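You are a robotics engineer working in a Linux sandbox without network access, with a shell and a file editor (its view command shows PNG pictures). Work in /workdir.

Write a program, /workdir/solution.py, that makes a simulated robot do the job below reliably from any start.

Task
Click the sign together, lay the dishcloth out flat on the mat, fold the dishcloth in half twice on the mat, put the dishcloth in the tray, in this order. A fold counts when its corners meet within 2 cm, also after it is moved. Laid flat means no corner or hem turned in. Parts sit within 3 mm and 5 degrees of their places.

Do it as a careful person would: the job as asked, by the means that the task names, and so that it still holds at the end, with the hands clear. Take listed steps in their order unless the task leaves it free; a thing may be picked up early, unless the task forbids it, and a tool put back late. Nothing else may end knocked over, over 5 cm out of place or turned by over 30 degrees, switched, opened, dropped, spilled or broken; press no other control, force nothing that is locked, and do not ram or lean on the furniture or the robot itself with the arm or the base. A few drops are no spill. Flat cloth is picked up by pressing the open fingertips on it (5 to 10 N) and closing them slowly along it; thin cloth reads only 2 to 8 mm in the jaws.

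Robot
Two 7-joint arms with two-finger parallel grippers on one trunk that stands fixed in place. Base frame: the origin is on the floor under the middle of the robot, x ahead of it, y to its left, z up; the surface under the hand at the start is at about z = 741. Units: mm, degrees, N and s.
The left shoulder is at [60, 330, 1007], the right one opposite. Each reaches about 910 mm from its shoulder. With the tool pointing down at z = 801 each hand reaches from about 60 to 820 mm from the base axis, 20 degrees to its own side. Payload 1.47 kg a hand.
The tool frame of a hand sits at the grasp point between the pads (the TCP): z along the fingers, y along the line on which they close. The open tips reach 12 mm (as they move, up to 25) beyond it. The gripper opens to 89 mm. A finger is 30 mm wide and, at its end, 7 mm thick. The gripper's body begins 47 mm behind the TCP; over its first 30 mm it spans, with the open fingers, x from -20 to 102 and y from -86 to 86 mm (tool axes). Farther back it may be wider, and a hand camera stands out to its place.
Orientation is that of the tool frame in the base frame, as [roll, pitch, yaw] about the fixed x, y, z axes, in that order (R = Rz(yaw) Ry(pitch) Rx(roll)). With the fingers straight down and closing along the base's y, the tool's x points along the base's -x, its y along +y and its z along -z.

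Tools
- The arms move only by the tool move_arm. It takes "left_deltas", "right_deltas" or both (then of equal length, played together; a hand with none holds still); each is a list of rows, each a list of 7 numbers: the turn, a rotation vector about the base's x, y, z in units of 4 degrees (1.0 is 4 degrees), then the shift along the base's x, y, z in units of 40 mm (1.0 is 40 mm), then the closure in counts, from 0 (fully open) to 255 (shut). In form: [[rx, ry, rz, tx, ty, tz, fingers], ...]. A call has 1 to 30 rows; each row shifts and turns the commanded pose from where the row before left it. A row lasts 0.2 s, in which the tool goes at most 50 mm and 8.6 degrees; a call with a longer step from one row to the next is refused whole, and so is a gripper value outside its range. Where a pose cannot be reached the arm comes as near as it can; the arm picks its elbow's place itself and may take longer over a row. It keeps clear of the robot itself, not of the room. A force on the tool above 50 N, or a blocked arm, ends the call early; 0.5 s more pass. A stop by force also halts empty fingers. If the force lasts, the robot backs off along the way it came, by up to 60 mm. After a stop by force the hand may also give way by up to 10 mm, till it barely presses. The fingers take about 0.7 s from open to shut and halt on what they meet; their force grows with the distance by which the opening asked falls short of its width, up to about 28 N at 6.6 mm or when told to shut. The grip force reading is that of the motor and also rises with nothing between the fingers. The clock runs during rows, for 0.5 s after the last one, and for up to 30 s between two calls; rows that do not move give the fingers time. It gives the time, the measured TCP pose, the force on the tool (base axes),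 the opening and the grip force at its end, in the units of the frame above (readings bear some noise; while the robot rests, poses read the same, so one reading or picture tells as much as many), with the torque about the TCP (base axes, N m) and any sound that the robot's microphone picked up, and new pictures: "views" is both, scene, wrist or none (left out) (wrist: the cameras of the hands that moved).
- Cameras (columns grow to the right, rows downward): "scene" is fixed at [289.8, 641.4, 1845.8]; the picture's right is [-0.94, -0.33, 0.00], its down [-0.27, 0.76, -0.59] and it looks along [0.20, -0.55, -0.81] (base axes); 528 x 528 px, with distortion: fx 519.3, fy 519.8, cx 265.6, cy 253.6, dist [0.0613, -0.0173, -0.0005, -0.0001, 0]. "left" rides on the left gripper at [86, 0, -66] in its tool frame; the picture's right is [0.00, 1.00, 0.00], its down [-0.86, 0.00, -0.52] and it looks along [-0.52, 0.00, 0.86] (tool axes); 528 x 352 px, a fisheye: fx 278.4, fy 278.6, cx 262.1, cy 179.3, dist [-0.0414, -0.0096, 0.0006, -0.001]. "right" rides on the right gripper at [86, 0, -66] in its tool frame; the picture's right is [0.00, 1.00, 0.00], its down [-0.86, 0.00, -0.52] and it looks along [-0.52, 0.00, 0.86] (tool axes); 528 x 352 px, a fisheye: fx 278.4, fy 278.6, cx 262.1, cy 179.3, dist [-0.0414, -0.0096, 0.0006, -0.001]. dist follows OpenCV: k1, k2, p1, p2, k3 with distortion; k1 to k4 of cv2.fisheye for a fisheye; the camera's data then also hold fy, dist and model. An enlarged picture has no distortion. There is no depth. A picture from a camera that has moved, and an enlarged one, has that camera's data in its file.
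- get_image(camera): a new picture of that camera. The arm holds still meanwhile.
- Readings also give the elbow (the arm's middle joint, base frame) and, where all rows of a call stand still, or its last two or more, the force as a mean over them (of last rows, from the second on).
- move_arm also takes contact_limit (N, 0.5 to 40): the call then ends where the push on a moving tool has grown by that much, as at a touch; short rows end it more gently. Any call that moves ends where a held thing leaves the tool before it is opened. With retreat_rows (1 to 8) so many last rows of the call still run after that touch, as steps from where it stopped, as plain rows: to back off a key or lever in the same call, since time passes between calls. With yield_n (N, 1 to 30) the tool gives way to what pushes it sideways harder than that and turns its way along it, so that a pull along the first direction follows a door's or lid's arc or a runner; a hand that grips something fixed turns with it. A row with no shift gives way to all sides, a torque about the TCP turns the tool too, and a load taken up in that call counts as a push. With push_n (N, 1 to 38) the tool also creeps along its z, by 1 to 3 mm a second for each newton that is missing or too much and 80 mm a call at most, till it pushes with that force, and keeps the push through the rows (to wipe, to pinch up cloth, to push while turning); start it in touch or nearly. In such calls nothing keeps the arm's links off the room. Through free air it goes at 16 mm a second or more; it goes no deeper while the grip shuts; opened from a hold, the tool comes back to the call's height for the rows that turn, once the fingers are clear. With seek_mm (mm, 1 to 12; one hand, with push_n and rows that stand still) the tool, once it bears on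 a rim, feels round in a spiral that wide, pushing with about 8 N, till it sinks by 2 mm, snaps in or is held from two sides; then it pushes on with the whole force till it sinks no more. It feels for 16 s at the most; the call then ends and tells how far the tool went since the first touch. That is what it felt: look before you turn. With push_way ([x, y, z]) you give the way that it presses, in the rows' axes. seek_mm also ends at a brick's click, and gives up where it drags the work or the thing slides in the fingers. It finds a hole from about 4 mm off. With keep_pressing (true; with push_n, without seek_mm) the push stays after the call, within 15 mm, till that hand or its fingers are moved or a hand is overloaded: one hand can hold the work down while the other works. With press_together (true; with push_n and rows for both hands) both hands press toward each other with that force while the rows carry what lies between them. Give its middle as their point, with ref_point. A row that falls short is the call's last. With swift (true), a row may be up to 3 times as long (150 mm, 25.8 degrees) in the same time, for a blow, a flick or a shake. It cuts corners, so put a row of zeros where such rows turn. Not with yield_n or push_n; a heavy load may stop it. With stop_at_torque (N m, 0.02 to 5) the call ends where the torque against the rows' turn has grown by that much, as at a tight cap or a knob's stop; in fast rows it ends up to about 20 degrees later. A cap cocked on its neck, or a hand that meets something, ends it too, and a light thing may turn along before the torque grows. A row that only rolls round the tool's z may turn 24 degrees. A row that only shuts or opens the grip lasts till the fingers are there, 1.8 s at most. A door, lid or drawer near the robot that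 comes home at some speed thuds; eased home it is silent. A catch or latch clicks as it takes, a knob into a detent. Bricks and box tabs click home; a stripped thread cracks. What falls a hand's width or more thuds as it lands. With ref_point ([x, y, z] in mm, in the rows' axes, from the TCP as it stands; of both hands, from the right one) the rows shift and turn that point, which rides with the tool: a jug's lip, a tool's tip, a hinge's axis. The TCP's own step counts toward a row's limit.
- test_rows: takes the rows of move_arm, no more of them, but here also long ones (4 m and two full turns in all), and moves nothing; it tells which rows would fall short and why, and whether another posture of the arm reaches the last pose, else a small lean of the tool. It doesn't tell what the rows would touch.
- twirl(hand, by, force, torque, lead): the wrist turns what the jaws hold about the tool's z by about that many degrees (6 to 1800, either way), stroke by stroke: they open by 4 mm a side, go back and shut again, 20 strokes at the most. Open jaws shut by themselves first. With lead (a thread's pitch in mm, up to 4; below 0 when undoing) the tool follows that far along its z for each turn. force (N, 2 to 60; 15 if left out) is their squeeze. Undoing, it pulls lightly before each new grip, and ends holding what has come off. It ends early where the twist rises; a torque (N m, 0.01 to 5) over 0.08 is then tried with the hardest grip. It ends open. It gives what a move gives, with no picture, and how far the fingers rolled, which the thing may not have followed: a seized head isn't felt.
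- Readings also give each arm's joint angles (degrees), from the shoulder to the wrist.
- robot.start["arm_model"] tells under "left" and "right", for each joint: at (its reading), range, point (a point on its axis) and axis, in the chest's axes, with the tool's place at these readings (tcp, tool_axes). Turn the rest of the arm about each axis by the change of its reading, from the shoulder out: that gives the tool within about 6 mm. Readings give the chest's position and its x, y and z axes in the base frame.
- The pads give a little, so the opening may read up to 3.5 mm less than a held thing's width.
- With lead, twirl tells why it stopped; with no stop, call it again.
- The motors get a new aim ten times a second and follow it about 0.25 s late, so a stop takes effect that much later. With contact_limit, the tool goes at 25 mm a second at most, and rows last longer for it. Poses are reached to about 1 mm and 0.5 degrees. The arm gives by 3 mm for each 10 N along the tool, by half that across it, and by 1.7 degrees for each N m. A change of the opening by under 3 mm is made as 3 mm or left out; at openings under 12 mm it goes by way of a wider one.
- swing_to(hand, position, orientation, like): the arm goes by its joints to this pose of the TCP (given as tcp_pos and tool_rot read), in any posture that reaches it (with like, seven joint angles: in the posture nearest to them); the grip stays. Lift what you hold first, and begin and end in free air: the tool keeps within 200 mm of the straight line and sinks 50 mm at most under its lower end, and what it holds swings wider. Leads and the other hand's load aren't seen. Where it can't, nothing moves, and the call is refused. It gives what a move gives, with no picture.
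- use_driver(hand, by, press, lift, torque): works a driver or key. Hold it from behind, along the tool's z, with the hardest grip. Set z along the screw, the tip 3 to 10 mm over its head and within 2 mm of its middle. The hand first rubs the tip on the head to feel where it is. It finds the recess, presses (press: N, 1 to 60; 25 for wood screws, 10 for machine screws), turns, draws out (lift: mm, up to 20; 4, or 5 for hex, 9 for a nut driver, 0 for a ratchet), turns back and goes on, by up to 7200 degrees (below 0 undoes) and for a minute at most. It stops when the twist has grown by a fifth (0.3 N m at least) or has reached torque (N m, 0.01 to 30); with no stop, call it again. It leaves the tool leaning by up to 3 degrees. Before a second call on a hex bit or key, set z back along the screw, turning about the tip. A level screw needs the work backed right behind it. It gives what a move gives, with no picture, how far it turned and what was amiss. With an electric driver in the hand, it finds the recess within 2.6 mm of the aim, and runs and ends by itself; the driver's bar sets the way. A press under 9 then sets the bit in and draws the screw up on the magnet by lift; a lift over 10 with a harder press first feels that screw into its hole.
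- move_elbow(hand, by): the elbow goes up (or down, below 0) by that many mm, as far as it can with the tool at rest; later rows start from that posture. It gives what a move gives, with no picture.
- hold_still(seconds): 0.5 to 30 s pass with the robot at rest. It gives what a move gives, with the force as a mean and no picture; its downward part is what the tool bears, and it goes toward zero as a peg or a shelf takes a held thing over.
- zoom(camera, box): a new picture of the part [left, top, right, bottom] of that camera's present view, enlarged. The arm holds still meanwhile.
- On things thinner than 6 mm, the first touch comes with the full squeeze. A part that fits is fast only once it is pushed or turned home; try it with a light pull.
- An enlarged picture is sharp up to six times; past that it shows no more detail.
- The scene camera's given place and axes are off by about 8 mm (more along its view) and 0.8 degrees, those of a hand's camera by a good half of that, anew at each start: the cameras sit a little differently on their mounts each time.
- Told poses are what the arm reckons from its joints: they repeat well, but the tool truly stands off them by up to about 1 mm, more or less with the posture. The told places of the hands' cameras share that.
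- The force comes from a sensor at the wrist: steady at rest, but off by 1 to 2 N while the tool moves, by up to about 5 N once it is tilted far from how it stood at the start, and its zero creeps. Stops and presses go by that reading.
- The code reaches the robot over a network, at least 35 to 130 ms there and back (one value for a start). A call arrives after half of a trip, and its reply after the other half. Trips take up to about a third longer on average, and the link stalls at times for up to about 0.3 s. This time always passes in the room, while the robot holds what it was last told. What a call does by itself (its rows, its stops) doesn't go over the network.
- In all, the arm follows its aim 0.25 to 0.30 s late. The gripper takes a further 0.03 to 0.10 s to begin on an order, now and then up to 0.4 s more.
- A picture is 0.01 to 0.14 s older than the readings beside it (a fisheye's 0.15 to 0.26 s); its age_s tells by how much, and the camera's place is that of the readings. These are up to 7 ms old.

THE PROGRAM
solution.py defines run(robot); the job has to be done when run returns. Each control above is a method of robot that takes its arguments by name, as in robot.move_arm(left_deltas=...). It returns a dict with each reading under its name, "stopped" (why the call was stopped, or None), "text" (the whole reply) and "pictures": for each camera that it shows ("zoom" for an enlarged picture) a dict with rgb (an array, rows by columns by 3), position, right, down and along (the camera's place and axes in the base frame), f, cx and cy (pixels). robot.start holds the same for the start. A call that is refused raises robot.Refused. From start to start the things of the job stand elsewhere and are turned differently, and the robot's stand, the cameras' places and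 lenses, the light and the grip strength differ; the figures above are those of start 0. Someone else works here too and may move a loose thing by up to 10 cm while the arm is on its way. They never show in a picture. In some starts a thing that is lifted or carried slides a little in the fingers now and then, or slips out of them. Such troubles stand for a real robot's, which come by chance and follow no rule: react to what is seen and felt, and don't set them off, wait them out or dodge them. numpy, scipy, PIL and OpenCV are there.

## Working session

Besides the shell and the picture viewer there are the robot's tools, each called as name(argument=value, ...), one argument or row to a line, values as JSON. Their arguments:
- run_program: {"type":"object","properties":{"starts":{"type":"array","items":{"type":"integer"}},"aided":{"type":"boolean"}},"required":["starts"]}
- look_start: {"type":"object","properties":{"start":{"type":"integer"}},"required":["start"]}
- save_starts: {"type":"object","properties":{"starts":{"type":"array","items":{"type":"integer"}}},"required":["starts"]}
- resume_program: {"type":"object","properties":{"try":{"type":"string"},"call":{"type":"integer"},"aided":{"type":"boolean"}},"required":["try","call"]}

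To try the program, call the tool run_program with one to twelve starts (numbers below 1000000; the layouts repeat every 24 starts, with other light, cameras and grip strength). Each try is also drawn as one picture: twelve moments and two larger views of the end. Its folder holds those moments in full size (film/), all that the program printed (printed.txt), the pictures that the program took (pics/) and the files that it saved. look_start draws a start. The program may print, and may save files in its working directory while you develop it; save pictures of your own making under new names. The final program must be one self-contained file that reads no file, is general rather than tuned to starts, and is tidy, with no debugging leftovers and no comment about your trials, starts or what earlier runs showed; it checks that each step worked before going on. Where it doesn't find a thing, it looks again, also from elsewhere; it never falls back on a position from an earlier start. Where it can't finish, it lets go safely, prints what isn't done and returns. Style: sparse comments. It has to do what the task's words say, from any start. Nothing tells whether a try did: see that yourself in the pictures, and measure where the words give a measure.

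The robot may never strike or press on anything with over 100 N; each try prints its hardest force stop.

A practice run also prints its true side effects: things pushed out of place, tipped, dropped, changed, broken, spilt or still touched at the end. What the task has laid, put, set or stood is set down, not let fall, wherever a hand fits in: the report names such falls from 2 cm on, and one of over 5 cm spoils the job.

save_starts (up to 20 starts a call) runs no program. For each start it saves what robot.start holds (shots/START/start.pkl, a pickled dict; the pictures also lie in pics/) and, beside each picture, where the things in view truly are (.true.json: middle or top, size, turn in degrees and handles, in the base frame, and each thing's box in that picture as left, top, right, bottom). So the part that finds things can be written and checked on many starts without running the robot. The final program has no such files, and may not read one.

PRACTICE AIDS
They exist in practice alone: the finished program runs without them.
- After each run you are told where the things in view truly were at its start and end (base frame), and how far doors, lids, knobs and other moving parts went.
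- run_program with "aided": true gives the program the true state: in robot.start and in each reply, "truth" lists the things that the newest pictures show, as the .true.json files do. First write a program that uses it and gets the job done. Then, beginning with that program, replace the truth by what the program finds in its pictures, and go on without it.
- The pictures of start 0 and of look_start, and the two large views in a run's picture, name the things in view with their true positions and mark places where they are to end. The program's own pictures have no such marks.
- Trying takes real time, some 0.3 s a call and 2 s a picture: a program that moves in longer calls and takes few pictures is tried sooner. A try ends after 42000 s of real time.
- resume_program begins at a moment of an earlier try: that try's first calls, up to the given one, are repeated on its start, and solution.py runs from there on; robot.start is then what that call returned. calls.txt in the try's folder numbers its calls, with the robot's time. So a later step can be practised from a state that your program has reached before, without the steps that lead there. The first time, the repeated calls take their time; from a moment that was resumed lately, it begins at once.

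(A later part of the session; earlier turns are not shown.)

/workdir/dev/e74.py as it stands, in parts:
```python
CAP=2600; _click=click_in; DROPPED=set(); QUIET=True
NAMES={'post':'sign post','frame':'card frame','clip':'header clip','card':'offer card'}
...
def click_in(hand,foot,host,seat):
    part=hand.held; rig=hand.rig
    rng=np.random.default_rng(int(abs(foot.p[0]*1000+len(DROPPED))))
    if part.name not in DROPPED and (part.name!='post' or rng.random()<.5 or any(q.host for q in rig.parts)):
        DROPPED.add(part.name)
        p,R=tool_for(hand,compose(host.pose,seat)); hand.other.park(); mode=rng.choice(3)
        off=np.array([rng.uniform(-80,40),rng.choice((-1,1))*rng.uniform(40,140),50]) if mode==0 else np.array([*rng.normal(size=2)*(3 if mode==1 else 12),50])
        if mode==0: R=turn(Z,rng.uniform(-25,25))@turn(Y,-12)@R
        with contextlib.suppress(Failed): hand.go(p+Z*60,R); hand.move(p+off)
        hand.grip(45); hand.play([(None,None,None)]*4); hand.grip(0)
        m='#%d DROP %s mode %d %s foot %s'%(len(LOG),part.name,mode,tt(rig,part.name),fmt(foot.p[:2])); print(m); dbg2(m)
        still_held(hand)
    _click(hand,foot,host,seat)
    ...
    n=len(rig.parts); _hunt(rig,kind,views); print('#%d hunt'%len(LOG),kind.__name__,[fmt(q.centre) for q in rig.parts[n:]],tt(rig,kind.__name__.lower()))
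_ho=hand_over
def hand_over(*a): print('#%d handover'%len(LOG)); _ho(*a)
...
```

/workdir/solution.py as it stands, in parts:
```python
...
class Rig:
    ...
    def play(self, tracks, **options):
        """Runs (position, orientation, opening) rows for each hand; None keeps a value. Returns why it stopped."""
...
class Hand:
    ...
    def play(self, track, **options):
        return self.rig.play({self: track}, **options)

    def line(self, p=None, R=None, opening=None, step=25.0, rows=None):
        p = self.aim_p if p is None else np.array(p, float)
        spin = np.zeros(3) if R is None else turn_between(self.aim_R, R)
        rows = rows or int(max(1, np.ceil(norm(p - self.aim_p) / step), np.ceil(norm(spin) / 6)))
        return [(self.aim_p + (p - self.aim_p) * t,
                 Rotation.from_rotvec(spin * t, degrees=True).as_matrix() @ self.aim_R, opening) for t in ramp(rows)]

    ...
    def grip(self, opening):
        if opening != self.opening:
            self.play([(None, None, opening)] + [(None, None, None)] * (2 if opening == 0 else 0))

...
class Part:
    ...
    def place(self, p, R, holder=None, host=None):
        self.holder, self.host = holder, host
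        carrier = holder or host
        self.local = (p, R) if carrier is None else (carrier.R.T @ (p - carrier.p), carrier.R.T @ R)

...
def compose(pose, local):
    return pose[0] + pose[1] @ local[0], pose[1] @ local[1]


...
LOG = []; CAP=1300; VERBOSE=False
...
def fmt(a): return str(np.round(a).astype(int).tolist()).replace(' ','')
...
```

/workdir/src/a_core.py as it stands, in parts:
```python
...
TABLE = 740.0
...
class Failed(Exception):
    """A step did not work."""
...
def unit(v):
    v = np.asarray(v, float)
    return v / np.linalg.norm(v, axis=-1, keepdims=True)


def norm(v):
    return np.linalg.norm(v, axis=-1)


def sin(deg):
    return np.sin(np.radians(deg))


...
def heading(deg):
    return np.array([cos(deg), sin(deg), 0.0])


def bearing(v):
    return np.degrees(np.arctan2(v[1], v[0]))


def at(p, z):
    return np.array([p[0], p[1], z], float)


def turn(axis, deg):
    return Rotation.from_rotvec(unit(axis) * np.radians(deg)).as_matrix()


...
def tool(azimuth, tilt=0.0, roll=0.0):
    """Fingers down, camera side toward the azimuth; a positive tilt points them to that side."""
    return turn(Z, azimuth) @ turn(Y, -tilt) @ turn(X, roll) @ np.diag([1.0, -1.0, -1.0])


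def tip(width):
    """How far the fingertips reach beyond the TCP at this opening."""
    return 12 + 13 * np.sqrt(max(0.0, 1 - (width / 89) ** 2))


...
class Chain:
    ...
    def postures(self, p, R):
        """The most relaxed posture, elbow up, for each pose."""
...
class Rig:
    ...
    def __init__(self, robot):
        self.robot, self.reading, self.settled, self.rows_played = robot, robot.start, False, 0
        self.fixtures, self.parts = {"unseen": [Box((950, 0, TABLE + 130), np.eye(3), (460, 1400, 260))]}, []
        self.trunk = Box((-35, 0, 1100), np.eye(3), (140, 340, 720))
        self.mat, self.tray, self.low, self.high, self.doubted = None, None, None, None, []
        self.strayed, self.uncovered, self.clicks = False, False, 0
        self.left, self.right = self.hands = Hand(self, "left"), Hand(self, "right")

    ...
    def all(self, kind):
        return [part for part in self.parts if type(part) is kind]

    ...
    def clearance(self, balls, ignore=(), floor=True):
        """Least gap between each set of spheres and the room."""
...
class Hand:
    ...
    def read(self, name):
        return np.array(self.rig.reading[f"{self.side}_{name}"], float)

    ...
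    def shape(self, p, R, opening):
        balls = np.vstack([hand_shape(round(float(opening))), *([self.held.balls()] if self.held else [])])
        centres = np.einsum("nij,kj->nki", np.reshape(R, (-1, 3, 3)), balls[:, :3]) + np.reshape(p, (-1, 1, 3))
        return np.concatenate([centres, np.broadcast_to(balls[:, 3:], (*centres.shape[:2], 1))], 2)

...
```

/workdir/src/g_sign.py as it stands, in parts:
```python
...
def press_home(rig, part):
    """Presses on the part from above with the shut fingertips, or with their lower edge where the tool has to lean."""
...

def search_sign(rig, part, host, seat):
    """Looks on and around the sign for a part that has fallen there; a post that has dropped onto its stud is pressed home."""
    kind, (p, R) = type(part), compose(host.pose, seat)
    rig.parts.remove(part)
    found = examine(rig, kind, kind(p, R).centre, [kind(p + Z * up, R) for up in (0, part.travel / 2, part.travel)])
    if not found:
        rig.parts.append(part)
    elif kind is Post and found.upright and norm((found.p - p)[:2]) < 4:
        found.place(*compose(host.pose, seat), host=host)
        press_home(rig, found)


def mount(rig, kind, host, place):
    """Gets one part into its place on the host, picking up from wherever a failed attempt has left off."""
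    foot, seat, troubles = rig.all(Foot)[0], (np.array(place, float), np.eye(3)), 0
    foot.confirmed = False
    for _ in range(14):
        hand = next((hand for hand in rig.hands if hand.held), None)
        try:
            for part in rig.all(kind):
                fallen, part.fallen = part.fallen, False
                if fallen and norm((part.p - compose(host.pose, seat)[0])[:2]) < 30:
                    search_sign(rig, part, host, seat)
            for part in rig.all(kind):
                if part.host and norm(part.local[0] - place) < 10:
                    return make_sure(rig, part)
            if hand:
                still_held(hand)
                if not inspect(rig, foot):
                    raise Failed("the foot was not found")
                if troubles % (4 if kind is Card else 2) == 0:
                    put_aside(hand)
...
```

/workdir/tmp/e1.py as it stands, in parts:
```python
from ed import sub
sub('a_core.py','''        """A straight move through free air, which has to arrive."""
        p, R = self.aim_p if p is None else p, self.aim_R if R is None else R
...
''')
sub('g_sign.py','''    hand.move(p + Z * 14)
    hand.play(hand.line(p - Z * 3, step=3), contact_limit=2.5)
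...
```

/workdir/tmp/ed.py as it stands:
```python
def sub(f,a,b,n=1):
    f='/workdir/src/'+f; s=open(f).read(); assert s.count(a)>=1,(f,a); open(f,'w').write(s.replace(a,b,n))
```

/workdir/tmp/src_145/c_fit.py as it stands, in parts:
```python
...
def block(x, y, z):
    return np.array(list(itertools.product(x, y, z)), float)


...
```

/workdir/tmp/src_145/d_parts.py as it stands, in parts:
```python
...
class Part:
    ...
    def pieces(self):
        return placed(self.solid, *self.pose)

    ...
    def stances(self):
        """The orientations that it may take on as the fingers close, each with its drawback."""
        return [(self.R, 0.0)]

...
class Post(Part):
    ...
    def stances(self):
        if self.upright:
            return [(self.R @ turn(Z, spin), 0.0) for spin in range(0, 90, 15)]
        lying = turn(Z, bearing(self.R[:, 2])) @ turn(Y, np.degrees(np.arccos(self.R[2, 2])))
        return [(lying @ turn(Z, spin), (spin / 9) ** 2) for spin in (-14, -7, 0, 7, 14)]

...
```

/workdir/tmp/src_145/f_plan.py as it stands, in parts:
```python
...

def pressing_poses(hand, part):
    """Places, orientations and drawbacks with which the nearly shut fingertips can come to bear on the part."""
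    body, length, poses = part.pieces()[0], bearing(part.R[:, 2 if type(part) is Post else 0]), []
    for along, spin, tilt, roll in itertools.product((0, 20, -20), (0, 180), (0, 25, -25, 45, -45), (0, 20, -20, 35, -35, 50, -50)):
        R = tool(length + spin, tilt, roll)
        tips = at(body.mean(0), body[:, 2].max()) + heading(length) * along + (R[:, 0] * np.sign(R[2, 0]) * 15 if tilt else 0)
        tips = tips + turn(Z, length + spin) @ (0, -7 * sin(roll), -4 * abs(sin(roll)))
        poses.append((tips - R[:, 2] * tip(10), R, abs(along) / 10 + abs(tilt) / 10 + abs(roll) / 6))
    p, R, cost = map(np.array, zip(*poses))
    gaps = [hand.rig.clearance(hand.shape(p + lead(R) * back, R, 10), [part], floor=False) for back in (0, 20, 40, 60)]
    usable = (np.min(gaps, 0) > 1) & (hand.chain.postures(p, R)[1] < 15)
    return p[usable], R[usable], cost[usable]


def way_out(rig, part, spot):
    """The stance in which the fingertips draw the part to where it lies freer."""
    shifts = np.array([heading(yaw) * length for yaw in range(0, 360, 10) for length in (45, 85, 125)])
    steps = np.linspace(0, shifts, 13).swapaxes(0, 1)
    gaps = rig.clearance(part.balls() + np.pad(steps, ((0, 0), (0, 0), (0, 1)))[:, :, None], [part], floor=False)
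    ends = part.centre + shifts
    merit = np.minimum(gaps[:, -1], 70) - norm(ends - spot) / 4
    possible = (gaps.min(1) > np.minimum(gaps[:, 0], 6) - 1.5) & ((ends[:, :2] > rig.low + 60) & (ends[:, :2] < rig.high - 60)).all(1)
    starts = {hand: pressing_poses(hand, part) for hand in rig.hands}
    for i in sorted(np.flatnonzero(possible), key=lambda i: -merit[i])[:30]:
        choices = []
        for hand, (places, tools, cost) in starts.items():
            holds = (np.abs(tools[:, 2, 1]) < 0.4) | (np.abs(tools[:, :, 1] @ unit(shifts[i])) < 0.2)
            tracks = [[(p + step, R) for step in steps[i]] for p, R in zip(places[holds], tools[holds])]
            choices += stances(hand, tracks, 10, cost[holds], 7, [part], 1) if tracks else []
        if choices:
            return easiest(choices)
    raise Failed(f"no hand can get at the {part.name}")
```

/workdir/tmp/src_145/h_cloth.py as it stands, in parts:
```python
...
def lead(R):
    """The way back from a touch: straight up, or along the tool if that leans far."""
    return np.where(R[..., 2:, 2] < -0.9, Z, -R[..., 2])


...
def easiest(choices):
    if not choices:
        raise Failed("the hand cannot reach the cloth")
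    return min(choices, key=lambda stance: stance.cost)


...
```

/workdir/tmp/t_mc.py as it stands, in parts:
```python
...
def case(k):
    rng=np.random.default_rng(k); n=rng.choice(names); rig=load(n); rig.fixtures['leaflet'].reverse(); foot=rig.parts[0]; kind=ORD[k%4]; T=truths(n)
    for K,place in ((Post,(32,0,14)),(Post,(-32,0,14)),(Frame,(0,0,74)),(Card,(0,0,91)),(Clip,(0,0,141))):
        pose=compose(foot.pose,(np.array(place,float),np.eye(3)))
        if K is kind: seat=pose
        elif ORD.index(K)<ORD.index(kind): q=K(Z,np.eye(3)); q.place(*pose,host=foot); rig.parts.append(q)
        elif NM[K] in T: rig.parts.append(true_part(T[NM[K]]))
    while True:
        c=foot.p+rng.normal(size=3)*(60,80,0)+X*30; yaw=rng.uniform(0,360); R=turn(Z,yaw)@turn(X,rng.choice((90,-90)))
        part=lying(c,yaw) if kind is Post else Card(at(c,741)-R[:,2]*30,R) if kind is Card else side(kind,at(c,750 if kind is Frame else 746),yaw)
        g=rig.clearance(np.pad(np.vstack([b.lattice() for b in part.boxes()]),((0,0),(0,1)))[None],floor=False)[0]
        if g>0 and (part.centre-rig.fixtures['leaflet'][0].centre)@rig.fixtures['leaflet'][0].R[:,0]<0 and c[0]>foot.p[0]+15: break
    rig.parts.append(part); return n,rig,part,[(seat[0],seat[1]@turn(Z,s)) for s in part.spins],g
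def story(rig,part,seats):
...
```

View /workdir/tmp/a.png

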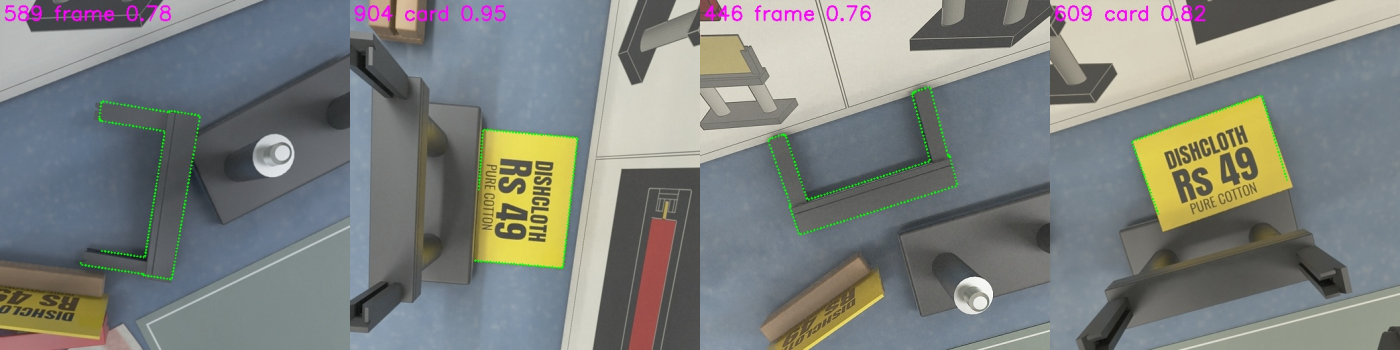

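```bash
cd /workdir/tmp; cat > e2.py <<'E'
from ed import sub
s=open('../src/f_plan.py').read()
a=s.index('def pressing_poses(')
s=s[:a]+'''def pressing_poses(hand, part):
    """Places, orientations and drawbacks with which the nearly shut fingertips can come to bear on the part; a post lies between them."""
    post, body, poses = type(part) is Post, part.pieces()[0], []
    length, spots = bearing(part.R[:, 2 if post else 0]), block((0, 22, -22), (0, 17, -17) if type(part) is Card else (0,), (0,))
    for spin, tilt, roll in itertools.product(range(0, 360, 180 if post else 30), (0, 25, -25, 45, -45, 60), (0, 20, -20, 35, -35, 50, -50)):
        R = tool(length + spin, tilt, roll)
        tips = block((-15, 15), (0,) if post else (-12, 12), (tip(10),)) @ R.T
        touch = np.average(tips, 0, np.exp(-tips[:, 2] / 2)) + post * turn(Z, length + spin) @ (0, 7 * sin(roll), 4 * abs(sin(roll)))
        poses += [(at(body.mean(0), body[:, 2].max()) + turn(Z, length) @ spot - touch, R, norm(spot) / 10 + abs(tilt) / 10 + abs(roll) / 6)
                  for spot in spots if R[2, 2] < -0.42]
    p, R, cost = map(np.array, zip(*poses))
    for back in (0, 20, 40, 60):
        balls = hand.shape(p + lead(R) * back, R, 10)
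        free = (hand.rig.clearance(balls, [part], floor=False) > 1) & ((balls[..., 2] - balls[..., 3])[:, balls[0, :, 3] > 8].min(1) > TABLE + 5)
        p, R, cost = p[free], R[free], cost[free]
        if not len(p):
            return p, R, cost
    few = cost.argsort()[np.unique(np.linspace(0, len(p) - 1, 250).astype(int))]
    few = few[hand.chain.postures(p[few], R[few])[1] < 15]
    return p[few], R[few], cost[few]


def way_out(rig, part, spot):
    """The stance in which the fingertips draw the part to where it lies freer."""
    shifts = np.array([heading(yaw) * length for yaw in range(0, 360, 10) for length in (45, 85, 125)])
    steps = np.linspace(0, shifts, 13).swapaxes(0, 1)
    gaps = rig.clearance(part.balls() + np.pad(steps, ((0, 0), (0, 0), (0, 1)))[:, :, None], [part], floor=False)
    ends = part.centre + shifts
    merit = np.minimum(gaps[:, -1], 70) - norm(ends - spot) / 4 - sum(np.maximum(0, 60 - norm(ends - place)) for place in rig.dragged_from)
    possible = (gaps.min(1) > np.minimum(gaps[:, 0], 6) - 1.5) & ((ends[:, :2] > rig.low + 60) & (ends[:, :2] < rig.high - 60)).all(1)
    starts = {hand: pressing_poses(hand, part) for hand in rig.hands}
    for i in sorted(np.flatnonzero(possible), key=lambda i: -merit[i])[:40]:
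        choices = []
        for hand, (places, tools, cost) in starts.items():
            fit = (np.abs(tools[:, 2, 1]) < 0.4) | (np.abs(tools[:, :, 1] @ unit(shifts[i])) < 0.2) | (type(part) is not Post)
            for step in steps[i, ::-3]:
                fit[fit] = rig.clearance(hand.shape(places[fit] + step, tools[fit], 10), [part], floor=False) > 1
            few = np.flatnonzero(fit)[:25]
            tracks = [[(p + step, R) for step in steps[i]] for p, R in zip(places[few], tools[few])]
            choices += stances(hand, tracks, 10, cost[few], 7, [part], 1) if tracks else []
        if choices:
            rig.dragged_from.append(part.centre)
            return easiest(choices)
    raise Failed(f"no hand can get at the {part.name}")
'''
open('../src/f_plan.py','w').write(s)
sub('a_core.py','self.mat, self.tray, self.low, self.high, self.doubted = None, None, None, None, []','self.mat, self.tray, self.low, self.high, self.doubted, self.dragged_from = None, None, None, None, [], []')
E
python e2.py
sed -i 's/c=foot.p+rng.normal(size=3)\*(60,80,0)+X\*30; yaw=rng.uniform(0,360);/c=foot.p+rng.normal(size=3)*(15,30,0)+X*58; yaw=rng.choice((90,-90))+rng.normal()*15;/' t_mc.py
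sed -i 's/^    while True:$/    for _ in range(3000):/; s/^    rig.parts.append(part); return n/    else: return case(k+1000)\n    rig.parts.append(part); return n/' t_mc.py
export OMP_NUM_THREADS=1; (timeout 500 python t_mc.py "range(300,320)" > mc0.txt 2>&1 &) ; timeout 500 python t_mc.py "range(320,340)" > mc1.txt 2>&1; sleep 25; cat mc0.txt mc1.txt
```

```text
300 73 post [44,-2] x715 gap 7 ['drag[0,-125] t20', 'rF'] 2
301 78 frame [53,-106] x664 gap 4 ['lS'] 1
302 95 card [59,-27] x715 gap 0 ['drag[0,-125] t45', 'drag[-123,-22] t20', 'HO'] 15
303 83 clip [51,-26] x664 gap 4 ['drag[-22,-123] t45', 'lS'] 3
304 94 post [53,-2] x663 gap 6 ['rS'] 1
305 82 frame [63,6] x714 gap 2 ['drag[0,-125] t45', 'rS'] 2
306 95 card [58,54] x715 gap 0 ['drag[0,-45] t42', 'drag[0,-45] t54', 'drag[0,-45] t45', 'drag[-22,-123] t24', 'drag[-123,22] t24', 'HO'] 39
307 80 clip [47,47] x667 gap 2 ['drag[15,-84] t54', 'drag[-22,-123] t45', 'rS'] 4
308 89 post [62,-45] x664 gap 24 ['rF'] 1
309 89 frame [69,-3] x664 gap 2 ['rS'] 1
310 76 card [56,-65] x664 gap 0 ['drag[0,-125] t24', 'HO'] 10
311 82 clip [69,2] x714 gap 8 ['drag[-22,-123] t54', 'rS'] 2
312 73 post [47,33] x715 gap 7 ['drag[0,-125] t20', 'rF'] 2
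313 79 frame [62,-22] x614 gap 1 ['lS'] 1
314 87 card [62,-28] x665 gap 0 ['drag[0,-125] t45', 'drag[-123,-22] t24', 'HO'] 18
315 90 clip [59,-29] x716 gap 3 ['drag[0,-125] t59', 'rS'] 2
316 73 post [59,5] x715 gap 10 ['lF'] 0
317 77 frame [61,12] x665 gap 2 ['drag[0,-45] t45', 'lS'] 2
320 79 post [70,42] x614 gap 12 ['lF'] 0
321 83 frame [57,-6] x664 gap 0 ['drag[0,-125] t24', 'rS'] 3
322 79 card [42,83] x614 gap 0 ['drag[-22,123] t0', 'HO'] 10
323 95 clip [54,-9] x715 gap 11 ['drag[0,-125] t61', 'rS'] 2
324 86 post [67,11] x764 gap 5 ['lS'] 1
325 73 frame [56,70] x715 gap 0 ['lS'] 0
326 78 card [61,-27] x664 gap 2 ['drag[0,-125] t34', 'HO'] 9
327 83 clip [50,-27] x664 gap 5 ['drag[0,-125] t48', 'rS'] 3
328 79 post [59,-9] x614 gap 13 ['rF'] 1
329 90 frame [63,8] x716 gap 0 ['drag[0,-125] t24', 'lS'] 3
330 86 card [59,-35] x764 gap 0 ['drag[0,-125] t59', 'HO'] 7
331 75 clip [43,6] x665 gap 1 ['drag[0,-45] t50', 'drag[0,125] t50', 'drag[8,44] t24', 'lS'] 7
332 85 post [42,19] x612 gap 4 ['drag[0,-125] t31', 'drag[-117,-43] t20', 'rF'] 5
333 79 frame [67,-1] x614 gap 2 ['lS'] 1
334 89 card [64,-23] x664 gap 4 ['drag[0,-45] t34', 'drag[0,-125] t24', 'HO'] 18
335 76 clip [46,63] x664 gap 6 ['drag[0,45] t20', 'lS'] 3
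336 83 post [43,30] x664 gap 1 ['drag[0,-125] t0', 'rF'] 2
337 82 frame [59,10] x714 gap 2 ['lS'] 1
338 87 card [60,-5] x665 gap 1 ['drag[0,-125] t45', 'drag[-117,-43] t24', 'HO'] 17
339 73 clip [61,0] x715 gap 3 ['drag[-22,-123] t34', 'drag[-123,-22] t45', 'lS'] 5
```

```bash
cd /workdir/tmp; cat > e3.py <<'E'
from ed import sub
s=open('../src/g_sign.py').read()
a=s.index('def search_sign('); b=s.index('def mount(')
s=s[:a]+'''def dropped_in(rig, part, host, seat):
    """Looks on and around the sign for a part that has fallen there; if it has dropped into its seat it is pressed home."""
    kind, (p, R) = type(part), compose(host.pose, seat)
    rig.parts.remove(part)
    found = examine(rig, kind, kind(p, R).centre, [kind(p + Z * up, R) for up in (0, part.travel / 2, part.travel)])
    if not found:
        rig.parts.append(part)
        return False
    p, R = compose(host.pose, seat)
    if found.R[2, 2] < 0.995 or (np.abs((found.p - p) @ host.R) > (4 if kind is Post else 2.2)).any():
        return False
    found.place(p, R, host=host)
    return press_home(rig, found)


'''+s[b:]
open('../src/g_sign.py','w').write(s)
sub('g_sign.py','''                if fallen and norm((part.p - compose(host.pose, seat)[0])[:2]) < 30:
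                    search_sign(rig, part, host, seat)
''','''                if fallen and norm((part.p - compose(host.pose, seat)[0])[:2]) < 30 and dropped_in(rig, part, host, seat):
                    return
''')
sub('g_sign.py','(4 if kind is Post else 2.2)).any()','((4, 4, 14) if kind is Post else (2.2, 2.5, 3))).any()')
sub('g_sign.py','for _ in range(14):','for _ in range(18):')
E
python e3.py; cd ..; python - <<'E'
s=open('dev/e74.py').read()
s=s.replace("hand.grip(45); hand.play([(None,None,None)]*4); hand.grip(0)","hand.grip(45); hand.play([(None,None,None)]*4); hand.play(hand.line(hand.aim_p+Z*45)); hand.grip(0)")
s=s.replace("mode=rng.choice(3)","mode=rng.choice(3,p=(.15,.4,.45))").replace("(3 if mode==1 else 12)","(2 if mode==1 else 8)")
s=s.replace("if part.name not in DROPPED and (part.name!='post' or rng.random()<.5 or any(q.host for q in rig.parts)):","if part.name not in DROPPED and (part.name!='post' or rng.random()<.4):")
s=s.replace("_ho=hand_over","""_ex=examine
def examine(rig,kind,*a):
    q=_ex(rig,kind,*a); print('#%d ex'%len(LOG),q and (fmt(q.centre),round(np.degrees(np.arccos(q.R[2,2]))))); return q
_ho=hand_over""")
s=s.replace("CAP=2600","CAP=1500")
open('dev/e74.py','w').write(s)
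E
./mk.sh e74; python -c "import ast;ast.parse(open('solution.py').read())"
```

```text
(no output)
```

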